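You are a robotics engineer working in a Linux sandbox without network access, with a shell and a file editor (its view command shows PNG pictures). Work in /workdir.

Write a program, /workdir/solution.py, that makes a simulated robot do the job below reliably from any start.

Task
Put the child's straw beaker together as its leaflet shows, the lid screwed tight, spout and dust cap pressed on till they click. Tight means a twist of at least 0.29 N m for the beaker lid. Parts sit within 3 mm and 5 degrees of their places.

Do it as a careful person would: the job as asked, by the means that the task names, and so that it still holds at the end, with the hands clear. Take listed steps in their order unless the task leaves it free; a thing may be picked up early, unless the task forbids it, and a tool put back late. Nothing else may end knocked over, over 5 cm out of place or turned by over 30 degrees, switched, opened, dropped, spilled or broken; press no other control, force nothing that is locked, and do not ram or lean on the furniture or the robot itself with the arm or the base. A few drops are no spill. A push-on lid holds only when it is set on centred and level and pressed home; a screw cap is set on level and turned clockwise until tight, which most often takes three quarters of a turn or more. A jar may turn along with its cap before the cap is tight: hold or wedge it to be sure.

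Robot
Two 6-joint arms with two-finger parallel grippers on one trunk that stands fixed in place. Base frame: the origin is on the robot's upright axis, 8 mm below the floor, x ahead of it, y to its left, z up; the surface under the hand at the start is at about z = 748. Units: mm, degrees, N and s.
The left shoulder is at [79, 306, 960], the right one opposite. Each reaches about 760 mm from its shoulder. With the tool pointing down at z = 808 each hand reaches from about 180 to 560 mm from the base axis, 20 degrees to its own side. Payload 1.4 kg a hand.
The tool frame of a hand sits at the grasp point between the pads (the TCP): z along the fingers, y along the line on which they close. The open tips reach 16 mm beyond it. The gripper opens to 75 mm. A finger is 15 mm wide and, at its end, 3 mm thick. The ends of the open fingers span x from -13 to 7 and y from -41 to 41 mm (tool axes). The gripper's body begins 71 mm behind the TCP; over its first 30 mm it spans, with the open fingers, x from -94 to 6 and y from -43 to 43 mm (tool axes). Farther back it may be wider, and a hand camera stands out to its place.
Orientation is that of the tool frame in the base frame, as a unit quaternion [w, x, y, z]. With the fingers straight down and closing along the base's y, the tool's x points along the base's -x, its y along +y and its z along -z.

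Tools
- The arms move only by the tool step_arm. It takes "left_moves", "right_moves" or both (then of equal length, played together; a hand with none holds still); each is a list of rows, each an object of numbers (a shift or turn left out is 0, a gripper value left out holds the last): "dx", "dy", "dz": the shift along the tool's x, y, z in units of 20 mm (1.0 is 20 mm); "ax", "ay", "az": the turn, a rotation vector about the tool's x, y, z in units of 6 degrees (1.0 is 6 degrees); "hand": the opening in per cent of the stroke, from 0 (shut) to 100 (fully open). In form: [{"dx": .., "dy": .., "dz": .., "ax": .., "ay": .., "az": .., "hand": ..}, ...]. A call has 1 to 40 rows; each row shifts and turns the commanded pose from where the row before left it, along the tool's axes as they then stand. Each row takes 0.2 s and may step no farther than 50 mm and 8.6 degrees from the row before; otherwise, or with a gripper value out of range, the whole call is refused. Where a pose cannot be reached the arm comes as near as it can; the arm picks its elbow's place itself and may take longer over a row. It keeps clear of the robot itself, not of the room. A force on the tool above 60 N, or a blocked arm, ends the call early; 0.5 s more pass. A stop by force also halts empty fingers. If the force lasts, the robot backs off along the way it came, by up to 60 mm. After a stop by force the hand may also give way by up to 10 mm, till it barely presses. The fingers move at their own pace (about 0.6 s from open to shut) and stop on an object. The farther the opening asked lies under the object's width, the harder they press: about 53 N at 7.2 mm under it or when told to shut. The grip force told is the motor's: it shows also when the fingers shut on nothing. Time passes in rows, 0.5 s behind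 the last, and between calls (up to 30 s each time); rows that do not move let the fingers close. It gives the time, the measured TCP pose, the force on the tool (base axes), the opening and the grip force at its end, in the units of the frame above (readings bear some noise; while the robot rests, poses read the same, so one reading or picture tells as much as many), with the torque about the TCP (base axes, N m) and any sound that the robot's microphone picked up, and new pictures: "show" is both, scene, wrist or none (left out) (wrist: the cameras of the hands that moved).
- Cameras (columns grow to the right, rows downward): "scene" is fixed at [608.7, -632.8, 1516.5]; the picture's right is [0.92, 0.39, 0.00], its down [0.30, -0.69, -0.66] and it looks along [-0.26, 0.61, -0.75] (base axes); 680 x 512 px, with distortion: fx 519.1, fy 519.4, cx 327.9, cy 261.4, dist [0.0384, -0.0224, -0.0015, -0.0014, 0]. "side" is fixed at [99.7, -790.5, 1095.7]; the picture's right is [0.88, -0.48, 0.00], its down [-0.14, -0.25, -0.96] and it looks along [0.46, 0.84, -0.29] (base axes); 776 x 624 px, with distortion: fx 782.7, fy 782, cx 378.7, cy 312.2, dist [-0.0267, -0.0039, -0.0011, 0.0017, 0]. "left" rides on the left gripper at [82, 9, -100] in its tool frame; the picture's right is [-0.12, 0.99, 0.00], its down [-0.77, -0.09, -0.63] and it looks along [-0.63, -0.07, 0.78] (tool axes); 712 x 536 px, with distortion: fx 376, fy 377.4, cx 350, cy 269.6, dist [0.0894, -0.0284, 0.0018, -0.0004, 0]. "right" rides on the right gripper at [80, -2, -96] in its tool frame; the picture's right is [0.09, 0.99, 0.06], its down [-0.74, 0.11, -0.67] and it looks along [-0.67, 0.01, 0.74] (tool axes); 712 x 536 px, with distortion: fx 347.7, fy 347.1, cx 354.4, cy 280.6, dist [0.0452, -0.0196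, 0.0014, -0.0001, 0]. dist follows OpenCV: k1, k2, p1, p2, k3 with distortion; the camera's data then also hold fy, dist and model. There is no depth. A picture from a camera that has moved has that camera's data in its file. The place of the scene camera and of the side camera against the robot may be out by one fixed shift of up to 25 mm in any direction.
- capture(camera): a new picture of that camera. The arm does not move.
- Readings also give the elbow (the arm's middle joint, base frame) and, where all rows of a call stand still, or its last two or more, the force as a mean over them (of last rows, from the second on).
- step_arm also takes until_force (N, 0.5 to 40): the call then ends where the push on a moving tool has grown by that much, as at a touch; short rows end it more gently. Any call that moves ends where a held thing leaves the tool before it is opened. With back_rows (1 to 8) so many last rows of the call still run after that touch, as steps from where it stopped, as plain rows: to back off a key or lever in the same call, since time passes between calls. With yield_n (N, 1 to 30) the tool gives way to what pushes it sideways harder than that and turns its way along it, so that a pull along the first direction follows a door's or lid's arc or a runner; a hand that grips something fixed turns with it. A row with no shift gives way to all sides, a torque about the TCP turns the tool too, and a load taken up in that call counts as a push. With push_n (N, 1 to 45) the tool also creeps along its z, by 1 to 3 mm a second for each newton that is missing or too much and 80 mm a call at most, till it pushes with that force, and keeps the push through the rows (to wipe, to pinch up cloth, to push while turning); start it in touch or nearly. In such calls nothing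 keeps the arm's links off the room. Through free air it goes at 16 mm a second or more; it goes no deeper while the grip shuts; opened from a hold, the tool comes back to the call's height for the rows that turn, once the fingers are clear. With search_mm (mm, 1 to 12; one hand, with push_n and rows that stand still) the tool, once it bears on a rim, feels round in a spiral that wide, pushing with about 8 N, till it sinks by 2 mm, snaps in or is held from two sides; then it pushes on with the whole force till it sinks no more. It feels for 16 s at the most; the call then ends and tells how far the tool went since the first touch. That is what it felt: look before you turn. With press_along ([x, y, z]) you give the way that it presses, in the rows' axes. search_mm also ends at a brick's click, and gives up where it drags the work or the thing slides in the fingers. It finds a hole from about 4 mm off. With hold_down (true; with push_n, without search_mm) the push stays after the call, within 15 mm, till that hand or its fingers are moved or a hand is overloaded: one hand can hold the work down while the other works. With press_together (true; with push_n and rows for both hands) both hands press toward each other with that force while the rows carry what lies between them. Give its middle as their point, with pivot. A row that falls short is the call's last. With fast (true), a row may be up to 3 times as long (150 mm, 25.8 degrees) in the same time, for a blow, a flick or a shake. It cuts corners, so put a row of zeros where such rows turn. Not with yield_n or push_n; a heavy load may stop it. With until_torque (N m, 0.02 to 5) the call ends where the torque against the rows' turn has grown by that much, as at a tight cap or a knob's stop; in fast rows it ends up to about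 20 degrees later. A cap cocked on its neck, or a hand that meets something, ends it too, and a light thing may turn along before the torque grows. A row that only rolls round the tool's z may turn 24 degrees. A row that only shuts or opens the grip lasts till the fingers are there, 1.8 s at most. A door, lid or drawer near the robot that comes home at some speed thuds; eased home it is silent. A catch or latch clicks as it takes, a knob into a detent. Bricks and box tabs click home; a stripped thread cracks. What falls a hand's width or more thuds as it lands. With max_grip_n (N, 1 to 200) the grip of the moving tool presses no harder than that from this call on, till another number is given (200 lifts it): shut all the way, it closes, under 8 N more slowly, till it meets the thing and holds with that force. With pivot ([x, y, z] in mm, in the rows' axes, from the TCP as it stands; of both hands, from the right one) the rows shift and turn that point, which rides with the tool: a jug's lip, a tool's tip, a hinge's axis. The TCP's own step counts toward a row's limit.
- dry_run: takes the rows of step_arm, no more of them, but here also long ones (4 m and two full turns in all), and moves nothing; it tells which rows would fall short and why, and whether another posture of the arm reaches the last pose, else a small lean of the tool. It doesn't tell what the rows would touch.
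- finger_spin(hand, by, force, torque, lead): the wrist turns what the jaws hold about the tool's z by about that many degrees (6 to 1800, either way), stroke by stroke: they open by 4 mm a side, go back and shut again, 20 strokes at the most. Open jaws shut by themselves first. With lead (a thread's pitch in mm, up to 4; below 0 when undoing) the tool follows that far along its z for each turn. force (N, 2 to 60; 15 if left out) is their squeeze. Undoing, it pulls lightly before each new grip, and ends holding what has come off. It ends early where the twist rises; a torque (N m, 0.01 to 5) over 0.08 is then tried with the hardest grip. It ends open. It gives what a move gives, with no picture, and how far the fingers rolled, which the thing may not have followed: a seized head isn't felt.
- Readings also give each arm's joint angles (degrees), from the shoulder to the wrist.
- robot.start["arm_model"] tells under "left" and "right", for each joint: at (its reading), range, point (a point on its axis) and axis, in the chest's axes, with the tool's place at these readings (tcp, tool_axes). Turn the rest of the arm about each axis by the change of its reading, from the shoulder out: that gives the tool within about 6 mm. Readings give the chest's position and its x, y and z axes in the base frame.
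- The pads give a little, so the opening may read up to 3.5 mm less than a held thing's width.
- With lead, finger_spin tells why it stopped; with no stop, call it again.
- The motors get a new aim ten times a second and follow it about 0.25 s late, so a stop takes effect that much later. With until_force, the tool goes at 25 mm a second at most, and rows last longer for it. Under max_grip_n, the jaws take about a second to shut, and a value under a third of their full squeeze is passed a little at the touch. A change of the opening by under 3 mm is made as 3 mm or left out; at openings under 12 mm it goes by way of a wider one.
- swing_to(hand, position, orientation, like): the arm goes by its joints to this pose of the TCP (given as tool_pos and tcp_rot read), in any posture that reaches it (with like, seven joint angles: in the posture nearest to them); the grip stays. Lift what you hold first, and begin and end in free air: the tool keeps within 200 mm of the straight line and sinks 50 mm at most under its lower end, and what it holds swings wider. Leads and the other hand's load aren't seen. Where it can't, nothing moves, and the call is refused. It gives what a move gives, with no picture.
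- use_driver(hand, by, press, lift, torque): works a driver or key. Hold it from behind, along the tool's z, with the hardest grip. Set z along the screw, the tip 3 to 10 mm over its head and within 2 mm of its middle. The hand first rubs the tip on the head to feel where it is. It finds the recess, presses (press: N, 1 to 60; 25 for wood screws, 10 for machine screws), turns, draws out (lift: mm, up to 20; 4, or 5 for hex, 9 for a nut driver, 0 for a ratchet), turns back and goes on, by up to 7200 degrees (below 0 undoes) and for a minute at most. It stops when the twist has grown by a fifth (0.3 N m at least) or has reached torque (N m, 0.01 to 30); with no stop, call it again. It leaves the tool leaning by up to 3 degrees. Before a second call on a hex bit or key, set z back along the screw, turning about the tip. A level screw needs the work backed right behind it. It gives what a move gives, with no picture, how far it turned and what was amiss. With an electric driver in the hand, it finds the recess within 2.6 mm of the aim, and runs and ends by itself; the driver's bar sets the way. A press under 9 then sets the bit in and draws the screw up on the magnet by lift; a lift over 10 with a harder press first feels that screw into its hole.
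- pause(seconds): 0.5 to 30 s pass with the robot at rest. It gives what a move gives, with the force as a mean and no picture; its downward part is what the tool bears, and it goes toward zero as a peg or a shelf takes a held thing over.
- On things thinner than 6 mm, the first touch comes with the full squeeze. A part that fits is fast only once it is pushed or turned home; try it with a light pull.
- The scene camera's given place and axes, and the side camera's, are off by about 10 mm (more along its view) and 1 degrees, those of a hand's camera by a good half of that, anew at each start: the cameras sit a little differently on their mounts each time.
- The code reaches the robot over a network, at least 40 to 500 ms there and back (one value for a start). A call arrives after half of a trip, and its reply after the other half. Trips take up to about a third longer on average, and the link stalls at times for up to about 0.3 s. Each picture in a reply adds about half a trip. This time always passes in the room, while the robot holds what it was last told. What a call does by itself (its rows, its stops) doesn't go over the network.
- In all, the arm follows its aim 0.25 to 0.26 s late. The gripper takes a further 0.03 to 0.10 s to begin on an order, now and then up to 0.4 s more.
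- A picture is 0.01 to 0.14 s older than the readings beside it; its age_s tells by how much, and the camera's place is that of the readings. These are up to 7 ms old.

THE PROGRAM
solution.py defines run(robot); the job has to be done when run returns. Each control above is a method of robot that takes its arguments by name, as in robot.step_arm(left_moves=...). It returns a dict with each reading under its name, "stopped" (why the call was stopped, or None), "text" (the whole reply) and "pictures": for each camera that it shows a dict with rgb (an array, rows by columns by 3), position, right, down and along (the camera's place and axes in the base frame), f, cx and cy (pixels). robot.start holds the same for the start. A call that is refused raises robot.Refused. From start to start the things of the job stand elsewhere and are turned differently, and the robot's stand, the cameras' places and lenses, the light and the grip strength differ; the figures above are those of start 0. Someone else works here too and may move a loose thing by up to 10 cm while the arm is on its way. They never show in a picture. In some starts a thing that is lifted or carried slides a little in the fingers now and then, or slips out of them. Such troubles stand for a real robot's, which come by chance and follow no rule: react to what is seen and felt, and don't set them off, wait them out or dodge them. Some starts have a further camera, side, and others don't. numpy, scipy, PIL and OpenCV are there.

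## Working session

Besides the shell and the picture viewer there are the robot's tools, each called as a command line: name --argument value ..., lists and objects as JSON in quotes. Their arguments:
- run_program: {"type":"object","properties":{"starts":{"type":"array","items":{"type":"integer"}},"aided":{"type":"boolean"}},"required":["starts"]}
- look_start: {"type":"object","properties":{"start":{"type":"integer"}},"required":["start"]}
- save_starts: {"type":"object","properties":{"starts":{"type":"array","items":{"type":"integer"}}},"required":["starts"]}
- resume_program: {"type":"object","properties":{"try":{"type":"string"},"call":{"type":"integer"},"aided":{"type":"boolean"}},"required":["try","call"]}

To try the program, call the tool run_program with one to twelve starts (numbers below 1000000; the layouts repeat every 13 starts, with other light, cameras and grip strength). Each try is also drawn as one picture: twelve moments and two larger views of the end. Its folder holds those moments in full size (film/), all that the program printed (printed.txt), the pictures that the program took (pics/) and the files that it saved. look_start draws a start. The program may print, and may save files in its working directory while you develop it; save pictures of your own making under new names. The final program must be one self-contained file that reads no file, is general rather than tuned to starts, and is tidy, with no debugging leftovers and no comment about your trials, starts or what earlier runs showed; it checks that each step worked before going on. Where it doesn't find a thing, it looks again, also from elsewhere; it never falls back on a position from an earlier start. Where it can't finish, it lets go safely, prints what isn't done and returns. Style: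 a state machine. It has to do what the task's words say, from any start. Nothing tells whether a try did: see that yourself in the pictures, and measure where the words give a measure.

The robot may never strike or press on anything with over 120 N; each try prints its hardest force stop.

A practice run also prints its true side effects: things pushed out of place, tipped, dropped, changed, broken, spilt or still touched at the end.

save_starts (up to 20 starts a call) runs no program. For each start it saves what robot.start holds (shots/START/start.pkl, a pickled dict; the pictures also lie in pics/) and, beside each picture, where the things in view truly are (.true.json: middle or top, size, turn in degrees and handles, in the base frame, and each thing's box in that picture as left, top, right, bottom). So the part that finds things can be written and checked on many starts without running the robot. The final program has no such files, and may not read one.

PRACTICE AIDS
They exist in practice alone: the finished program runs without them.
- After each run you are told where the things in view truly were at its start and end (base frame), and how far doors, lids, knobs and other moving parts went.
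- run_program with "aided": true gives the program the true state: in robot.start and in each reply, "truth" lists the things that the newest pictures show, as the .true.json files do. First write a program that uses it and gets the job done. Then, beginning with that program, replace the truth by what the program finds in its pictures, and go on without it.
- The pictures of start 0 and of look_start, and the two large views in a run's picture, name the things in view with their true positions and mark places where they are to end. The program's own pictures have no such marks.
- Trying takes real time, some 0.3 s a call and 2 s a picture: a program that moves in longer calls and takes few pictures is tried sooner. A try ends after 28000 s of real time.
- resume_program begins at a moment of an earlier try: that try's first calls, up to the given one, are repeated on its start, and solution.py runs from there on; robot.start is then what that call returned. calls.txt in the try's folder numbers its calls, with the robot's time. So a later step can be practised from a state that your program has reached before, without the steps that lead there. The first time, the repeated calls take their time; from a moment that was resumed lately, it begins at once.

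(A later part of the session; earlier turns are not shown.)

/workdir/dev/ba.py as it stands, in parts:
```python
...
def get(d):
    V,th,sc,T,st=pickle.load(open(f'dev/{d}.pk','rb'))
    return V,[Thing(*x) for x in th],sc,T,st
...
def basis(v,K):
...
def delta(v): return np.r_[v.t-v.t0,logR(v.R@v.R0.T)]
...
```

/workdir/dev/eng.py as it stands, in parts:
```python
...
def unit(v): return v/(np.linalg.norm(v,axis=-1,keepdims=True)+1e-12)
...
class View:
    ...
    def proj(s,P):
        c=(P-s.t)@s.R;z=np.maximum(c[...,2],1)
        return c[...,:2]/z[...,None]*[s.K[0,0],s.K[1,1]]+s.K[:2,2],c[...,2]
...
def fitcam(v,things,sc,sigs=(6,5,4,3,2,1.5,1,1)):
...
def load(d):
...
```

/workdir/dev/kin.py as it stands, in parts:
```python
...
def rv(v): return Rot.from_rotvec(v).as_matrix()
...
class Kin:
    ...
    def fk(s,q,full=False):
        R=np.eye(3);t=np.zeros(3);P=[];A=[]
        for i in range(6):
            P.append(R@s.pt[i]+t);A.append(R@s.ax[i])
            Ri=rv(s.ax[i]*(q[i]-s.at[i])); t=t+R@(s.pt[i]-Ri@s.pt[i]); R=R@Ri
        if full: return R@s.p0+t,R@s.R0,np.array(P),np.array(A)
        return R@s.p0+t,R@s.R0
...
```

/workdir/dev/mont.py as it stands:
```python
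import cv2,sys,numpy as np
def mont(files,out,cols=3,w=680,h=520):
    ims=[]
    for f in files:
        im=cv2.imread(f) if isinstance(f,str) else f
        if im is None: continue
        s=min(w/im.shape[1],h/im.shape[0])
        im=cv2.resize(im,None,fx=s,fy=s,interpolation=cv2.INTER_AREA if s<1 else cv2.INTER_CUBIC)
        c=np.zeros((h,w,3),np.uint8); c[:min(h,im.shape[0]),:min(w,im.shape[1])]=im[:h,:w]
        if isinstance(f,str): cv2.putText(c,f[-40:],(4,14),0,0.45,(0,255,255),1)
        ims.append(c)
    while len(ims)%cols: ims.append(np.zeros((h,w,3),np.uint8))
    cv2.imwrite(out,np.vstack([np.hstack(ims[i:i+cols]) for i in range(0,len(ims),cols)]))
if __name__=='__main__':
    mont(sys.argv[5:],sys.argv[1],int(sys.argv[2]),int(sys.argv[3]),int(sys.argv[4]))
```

View /workdir/v/a.jpg

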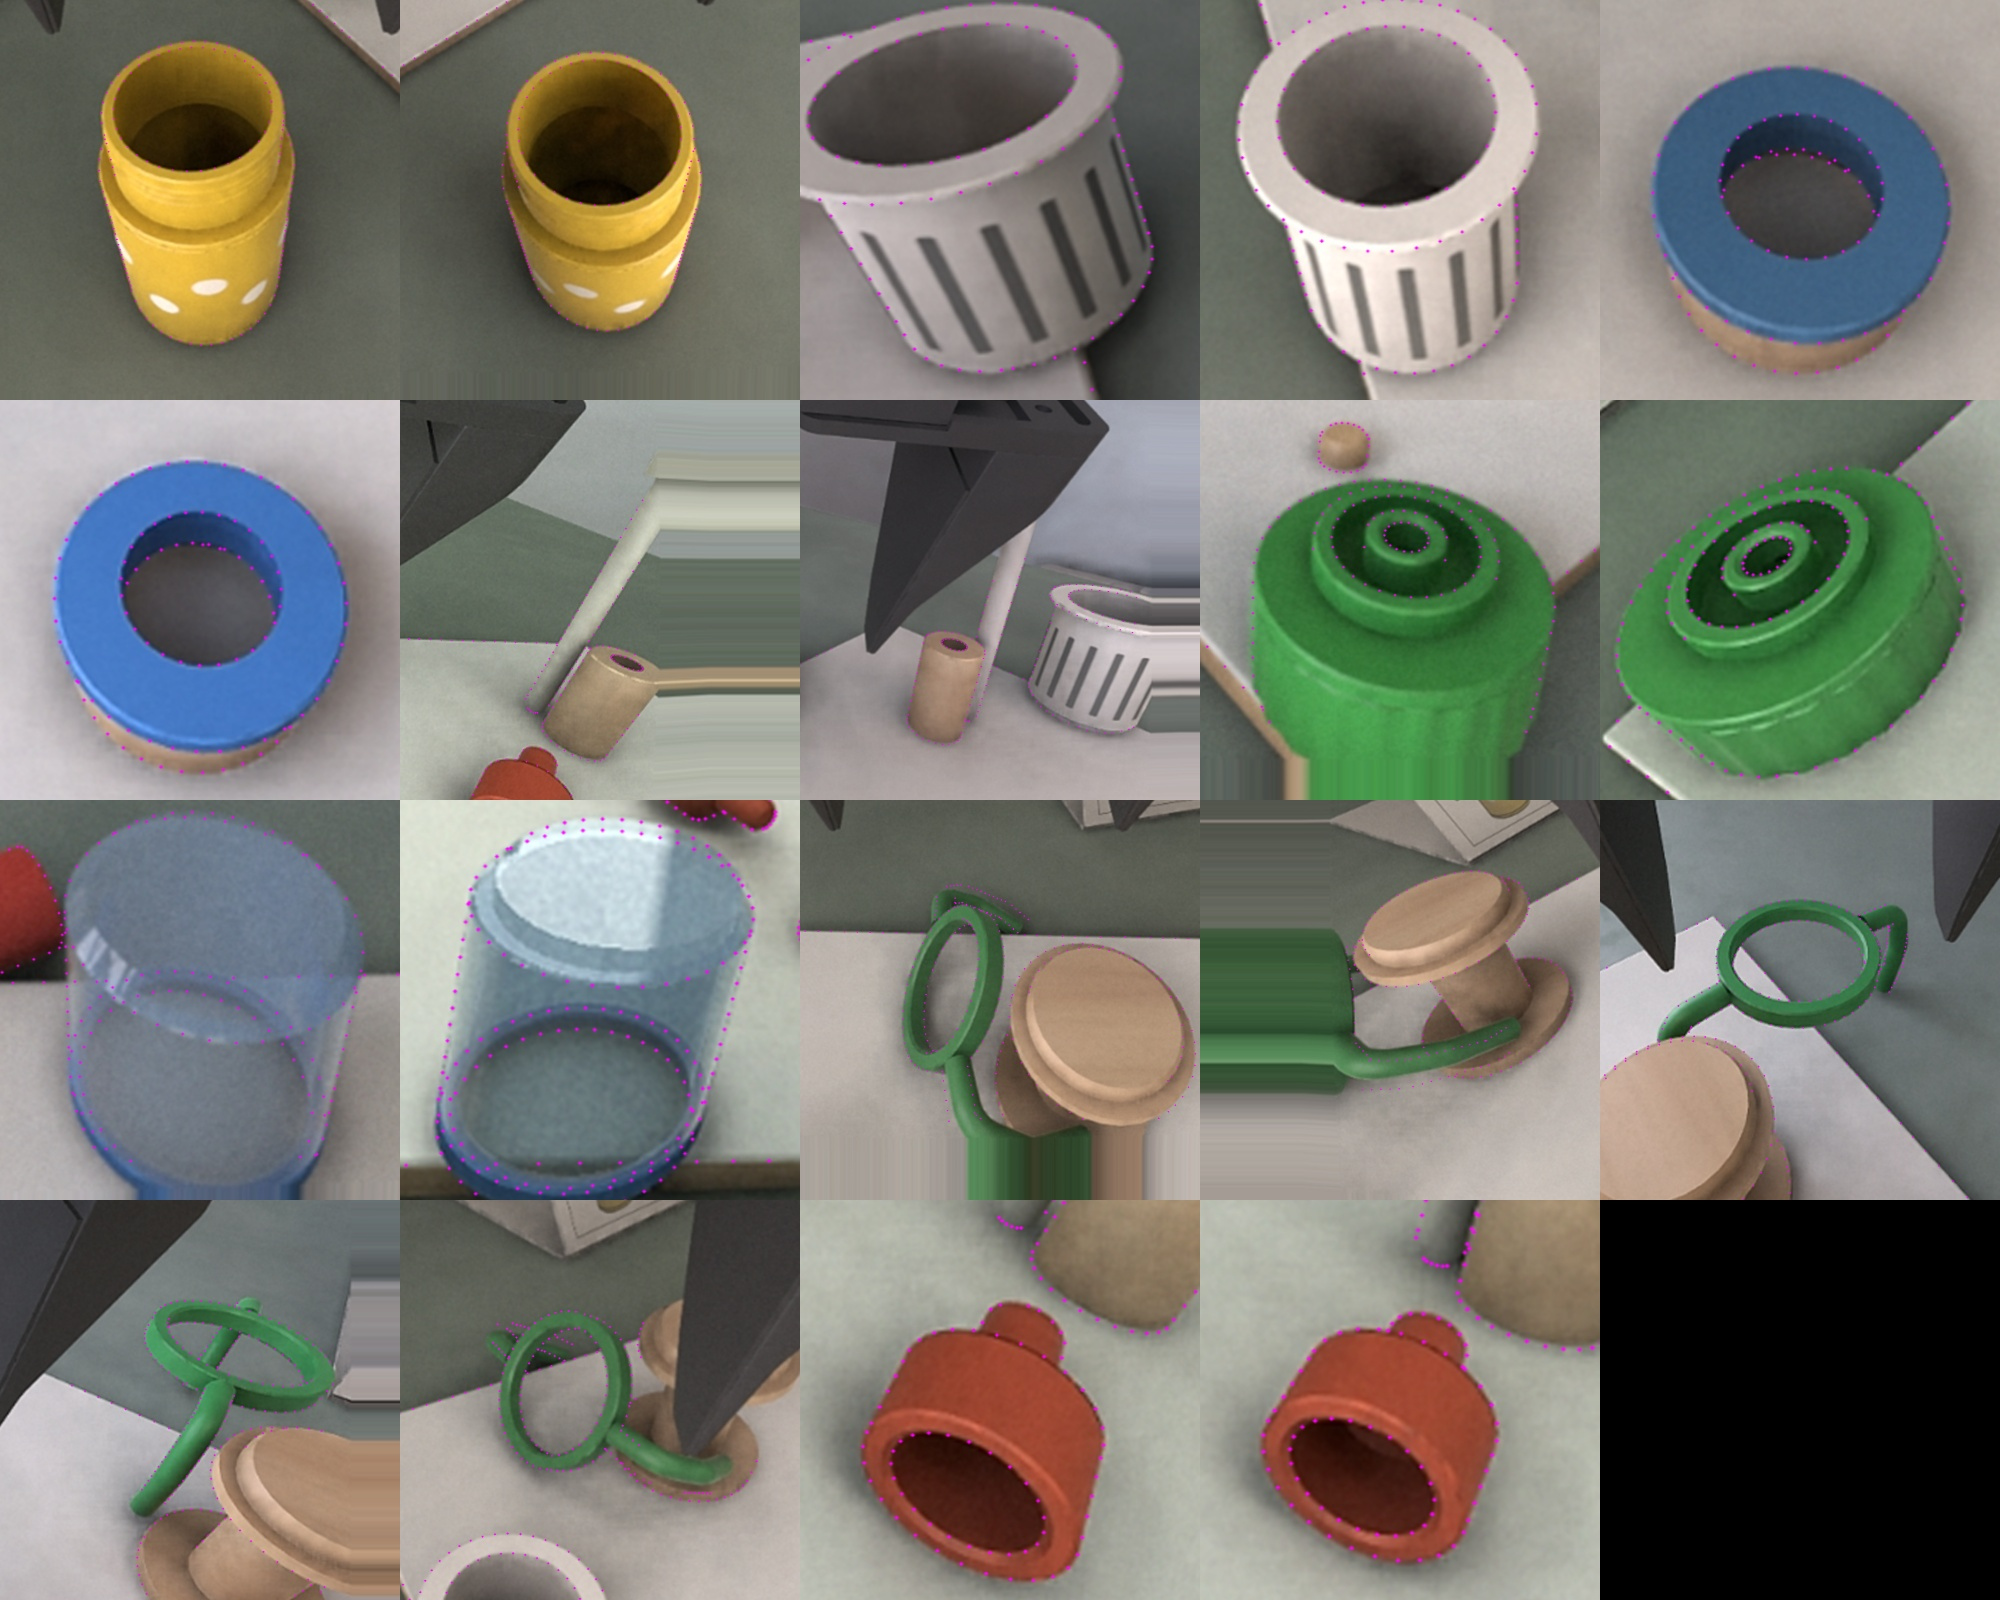

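```bash
cd /workdir; cat > dev/a8.py <<'E'
import sys; sys.path.insert(0,'dev')
from ba import *
from scipy.optimize import minimize
from scipy.linalg import block_diag
import os
if not os.path.exists('dev/kin.pk'):
  D=[]
  for d in sys.argv[1:]:
    V,things,sc,T,st=get(d);K={h:Kin(st,h) for h in('left','right')}
    for h in K:
        if d=='004_start3' and h=='left': continue
        L=[];prev=None
        for v in V:
            if v.h!=h: continue
            if v.q_in>.65: fitcam(v,things,sc,(1,1))
            if prev is not None and v.q_in>.78 and v.n>300:
                B=basis(v,K);p,R,P,A=K[h].fk(v.q,True)
                dirn=np.clip((v.q-prev.q)/.01,-1,1)
                if d.startswith('004') and v.tp[2]<things[0].t[2]+165:
                    Jt=np.vstack([np.cross(A,p-P).T,A.T]);dirn[1:4]=np.sign(np.linalg.solve(Jt,[0,0,-1,0,0,0]))[1:4]
                L.append(dict(B=B,J=v.J,tau=v.tau,q=v.q,dirn=dirn,y=delta(v),H=v.H,P=P,A=A,R=R,p=p,c=v.t0))
            prev=v
        D.append((d,h,L))
  pickle.dump(D,open('dev/kin.pk','wb'))
D=pickle.load(open('dev/kin.pk','rb'))
def rot(ax,pt,c): ax=np.atleast_2d(ax);return np.vstack([np.cross(ax,c-pt).T,ax.T])
def tr(ax): ax=np.atleast_2d(ax);return np.vstack([ax.T,0*ax.T])
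r=np.pi/180
def groups(v):
    J,P,A,c,q=v['J'],v['P'],v['A'],v['c'],v['q'];q0=np.radians([0,50,60,40,90,0])
    return {'off123':J[:,:3]*r,'off456':J[:,3:]*r,'camt':tr(v['R'].T),'camr':rot(v['R'].T,c,c)*r,'flex23':(J*v['tau'])[:,1:3]*r*.1,'flex45':(J*v['tau'])[:,3:5]*r*.5,
     'gain':J*(q-q0)*r*.3,'dir1':(J*v['dirn'])[:,:1]*r*.1,'dir234':(J*v['dirn'])[:,1:4]*r*.1,'dir56':(J*v['dirn'])[:,4:]*r*.1,'gsign':(J*np.tanh(v['tau']/.05))[:,3:5]*r*.1,
     'baset':tr(np.eye(3)),'baser':rot(np.eye(3)[:2],P[0],c)*r*.2,'len':tr(unit(np.array([P[2]-P[1],P[3]-P[2]]))),
     'twist':np.hstack([rot([unit(P[i+1]-P[i]),np.cross(A[i],unit(P[i+1]-P[i]))],P[i+1],c) for i in(1,2)])*r*.2,
     'h2':np.c_[J*np.sin(2*q),J*np.cos(2*q)]*r*.1,'h1':np.c_[J*np.sin(q),J*np.cos(q)]*r*.1,'wrot':rot(np.eye(3),v['p'],c)*r*.2}
names=list(groups(D[0][2][0]));X=[]
for d,h,L in D:
    G=[groups(v) for v in L];Bs=[np.vstack([g[n] for g in G]) for n in names];Ks=[B@B.T for B in Bs]
    for sl in(slice(0,1),slice(1,3),slice(3,4),slice(4,5),slice(5,6)): Ks.append(block_diag(*[v['J'][:,sl]@v['J'][:,sl].T*(r*.1)**2 for v in L]))
    Ks.append(block_diag(*[np.linalg.inv(v['H'])*9 for v in L]))
    X.append((np.array(Ks),np.concatenate([v['y'] for v in L]),Bs))
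def f(x):
    s=0;g=0
    for Ks,y,_ in X:
        C=np.tensordot(np.exp(2*x),Ks,1);Ci=np.linalg.inv(C);a=Ci@y
        s+=.5*y@a+.5*np.linalg.slogdet(C)[1];g=g+np.exp(2*x)*((Ci-np.outer(a,a))*Ks).sum((1,2))
    return s,g
o=minimize(f,np.zeros(len(names)+6),jac=True,method='L-BFGS-B',bounds=[(-4,3)]*(len(names)+6))
print(o.fun,dict(zip(names+['n1','n23','n4','n5','n6','meas'],np.exp(o.x).round(2).tolist())))
for (d,h,L),(Ks,y,Bs) in zip(D,X):
    a=np.linalg.solve(np.tensordot(np.exp(2*o.x),Ks,1),y)
    print(d,h,len(L),*[f'{n}{(np.exp(2*x)*B.T@a).round(1)}' for n,B,x in zip(names,Bs,o.x) if x>-1.2 and n not in('h1','h2')])
E
python3 dev/a8.py 004_start9 004_start3 004_start7 003_start0
```

```text
-3119.9620642494833 {'off123': 0.49, 'off456': 2.55, 'camt': 6.68, 'camr': 0.44, 'flex23': 0.46, 'flex45': 1.08, 'gain': 0.02, 'dir1': 1.39, 'dir234': 0.03, 'dir56': 0.42, 'gsign': 0.68, 'baset': 6.11, 'baser': 3.52, 'len': 2.01, 'twist': 0.23, 'h2': 1.09, 'h1': 0.18, 'wrot': 0.39, 'n1': 0.64, 'n23': 0.3, 'n4': 0.7, 'n5': 0.34, 'n6': 0.07, 'meas': 0.71}
004_start9 left 32 off123[-0.2  0.2 -0.4] off456[-1.1 -0.2  2.1] camt[-3.   2.2  0.2] camr[-0.3 -0.8 -0.1] flex23[0.3 0.3] flex45[0.8 1.6] dir1[-1.5] dir56[-0.5 -0.3] gsign[0.6 0.3] baset[-5.8  0.7 -0.1] baser[-0.6 -3.6] len[0.4 0.8] wrot[-0.1  0.1  0. ]
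004_start9 right 30 off123[0.7 0.7 0.5] off456[1.1 2.6 3.6] camt[ 0.5  6.6 -3.1] camr[0.1 0.2 0. ] flex23[0.7 0.2] flex45[0.5 0.6] dir1[-1.6] dir56[-0.  -0.3] gsign[0.  0.4] baset[9.1 1.5 0.6] baser[ 1.  -7.2] len[-1.3 -0.8] wrot[-0.5 -0.1  0.5]
004_start3 right 28 off123[0.7 0.2 0.1] off456[-2.4  2.  -4.4] camt[-1.8  1.5 13.3] camr[ 0.2 -1.  -0.1] flex23[ 0.2 -0.3] flex45[0.7 0.7] dir1[-1.4] dir56[-0.2 -0.1] gsign[0.7 0.3] baset[-9.9  3.8 -0.7] baser[ 0.2 -3.3] len[0.1 0.3] wrot[ 0.   0.2 -0.3]
004_start7 left 27 off123[0.2 0.4 0.3] off456[-1.9  0.7 -4.9] camt[-6.4 -3.1 12.3] camr[ 0.6 -0.1  0.2] flex23[0.3 0.2] flex45[1.  1.4] dir1[-1.4] dir56[-0.7 -0.3] gsign[0.7 0.1] baset[-5.1 -3.8  0.2] baser[-0.4 -5.6] len[0.1 0.3] wrot[ 0.7  0.1 -0.3]
004_start7 right 38 off123[0.2 0.5 0.6] off456[0.4 0.7 3.9] camt[ 1.8 -1.7 -8.8] camr[-0.7  0.   0.2] flex23[0.6 0.3] flex45[0.4 0.7] dir1[-1.5] dir56[-0.3 -0.5] gsign[0.9 0.1] baset[ 6.2 -1.5 -0.6] baser[ 0.7 -7.1] len[-0.3 -0.4] wrot[-0.2  0.2 -0. ]
003_start0 left 14 off123[-0.5 -0.1 -0.4] off456[-2.6 -2.7  1.8] camt[-3.7  0.8  1. ] camr[ 0.1 -0.1 -0.1] flex23[ 0.2 -0.1] flex45[0.5 0.7] dir1[-1.1] dir56[-0.6 -0.3] gsign[0.8 0.8] baset[-12.2   4.9  -0.7] baser[ 1.  -0.8] len[-0.  -0.2] wrot[ 0.1 -0.1  0. ]
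003_start0 right 19 off123[ 0.6  0.6 -0.6] off456[3.6 1.9 1. ] camt[ 15.   -1.9 -12.3] camr[-0.2  0.3  0.1] flex23[ 0.5 -0.4] flex45[1.8 0.9] dir1[-1.2] dir56[-0.6 -0.3] gsign[0.  0.2] baset[16.8  1.2  1.8] baser[ 2.2 -2.3] len[-6.8 -2.2] wrot[-0.4  0.   0.1]
```

```bash
cd /workdir; cat > dev/a9.py <<'E'
import sys; sys.path.insert(0,'dev')
from ba import *
from mont import mont
L=[];O=[]
for d,h,ct,cr in(('004_start9','left',[-3,2.2,.2],[-.3,-.8,-.1]),('004_start7','right',[1.8,-1.7,-8.8],[-.7,0,.2]),('004_start7','left',[-6.4,-3.1,12.3],[.6,-.1,.2])):
    V,things,sc,T,st=get(d);G=[v for v in V if v.h==h and v.w>74]
    im=np.mean([v.rgb for v in G],0);im=(255*np.clip(im/150,0,1)**.8).astype(np.uint8)[...,::-1].copy();v=G[0]
    v.t=v.tR.T@(v.t0-v.tp)+ct;v.R=rv(np.radians(cr))@v.tR.T@v.R0
    row=[]
    for g in(1,-1):
        X,Z=np.meshgrid(np.arange(-90,20,.25),np.arange(-80,25,.25));uv,z=v.proj(np.stack([X,0*X+g*v.w/2,Z],-1))
        o=cv2.remap(im,uv.astype(np.float32),None,1)
        for x in range(-90,20,10):
            for z in range(-80,25,10): cv2.circle(o,((x+90)*4,(z+80)*4),1+2*(x==0 and z==0),(0,0,255),-1)
        L.append(o)
    for g in(1,-1):
        Y,Z=np.meshgrid(np.arange(-50,60,.25),np.arange(-80,25,.25));uv,z=v.proj(np.stack([0*Y+5,g*(Y+v.w/2),Z],-1))
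        o=cv2.remap(im,uv.astype(np.float32),None,1)
        for x in range(-50,60,10):
            for z in range(-80,25,10): cv2.circle(o,((x+50)*4,(z+80)*4),1+2*(x==0 and z==0),(0,0,255),-1)
        L.append(o)
mont(L,'v/a.jpg',4,440,420)
c=[cv2.imread(f'runs/004_start10/pics/{n}_right.png')[190:470,250:490][::-1,::-1] for n in('106','109','115','117')]
mont([(255*(x/255.)**.6).astype(np.uint8) for x in c],'v/b.jpg',4,480,560)
E
python3 dev/a9.py
```

```text
(no output)
```

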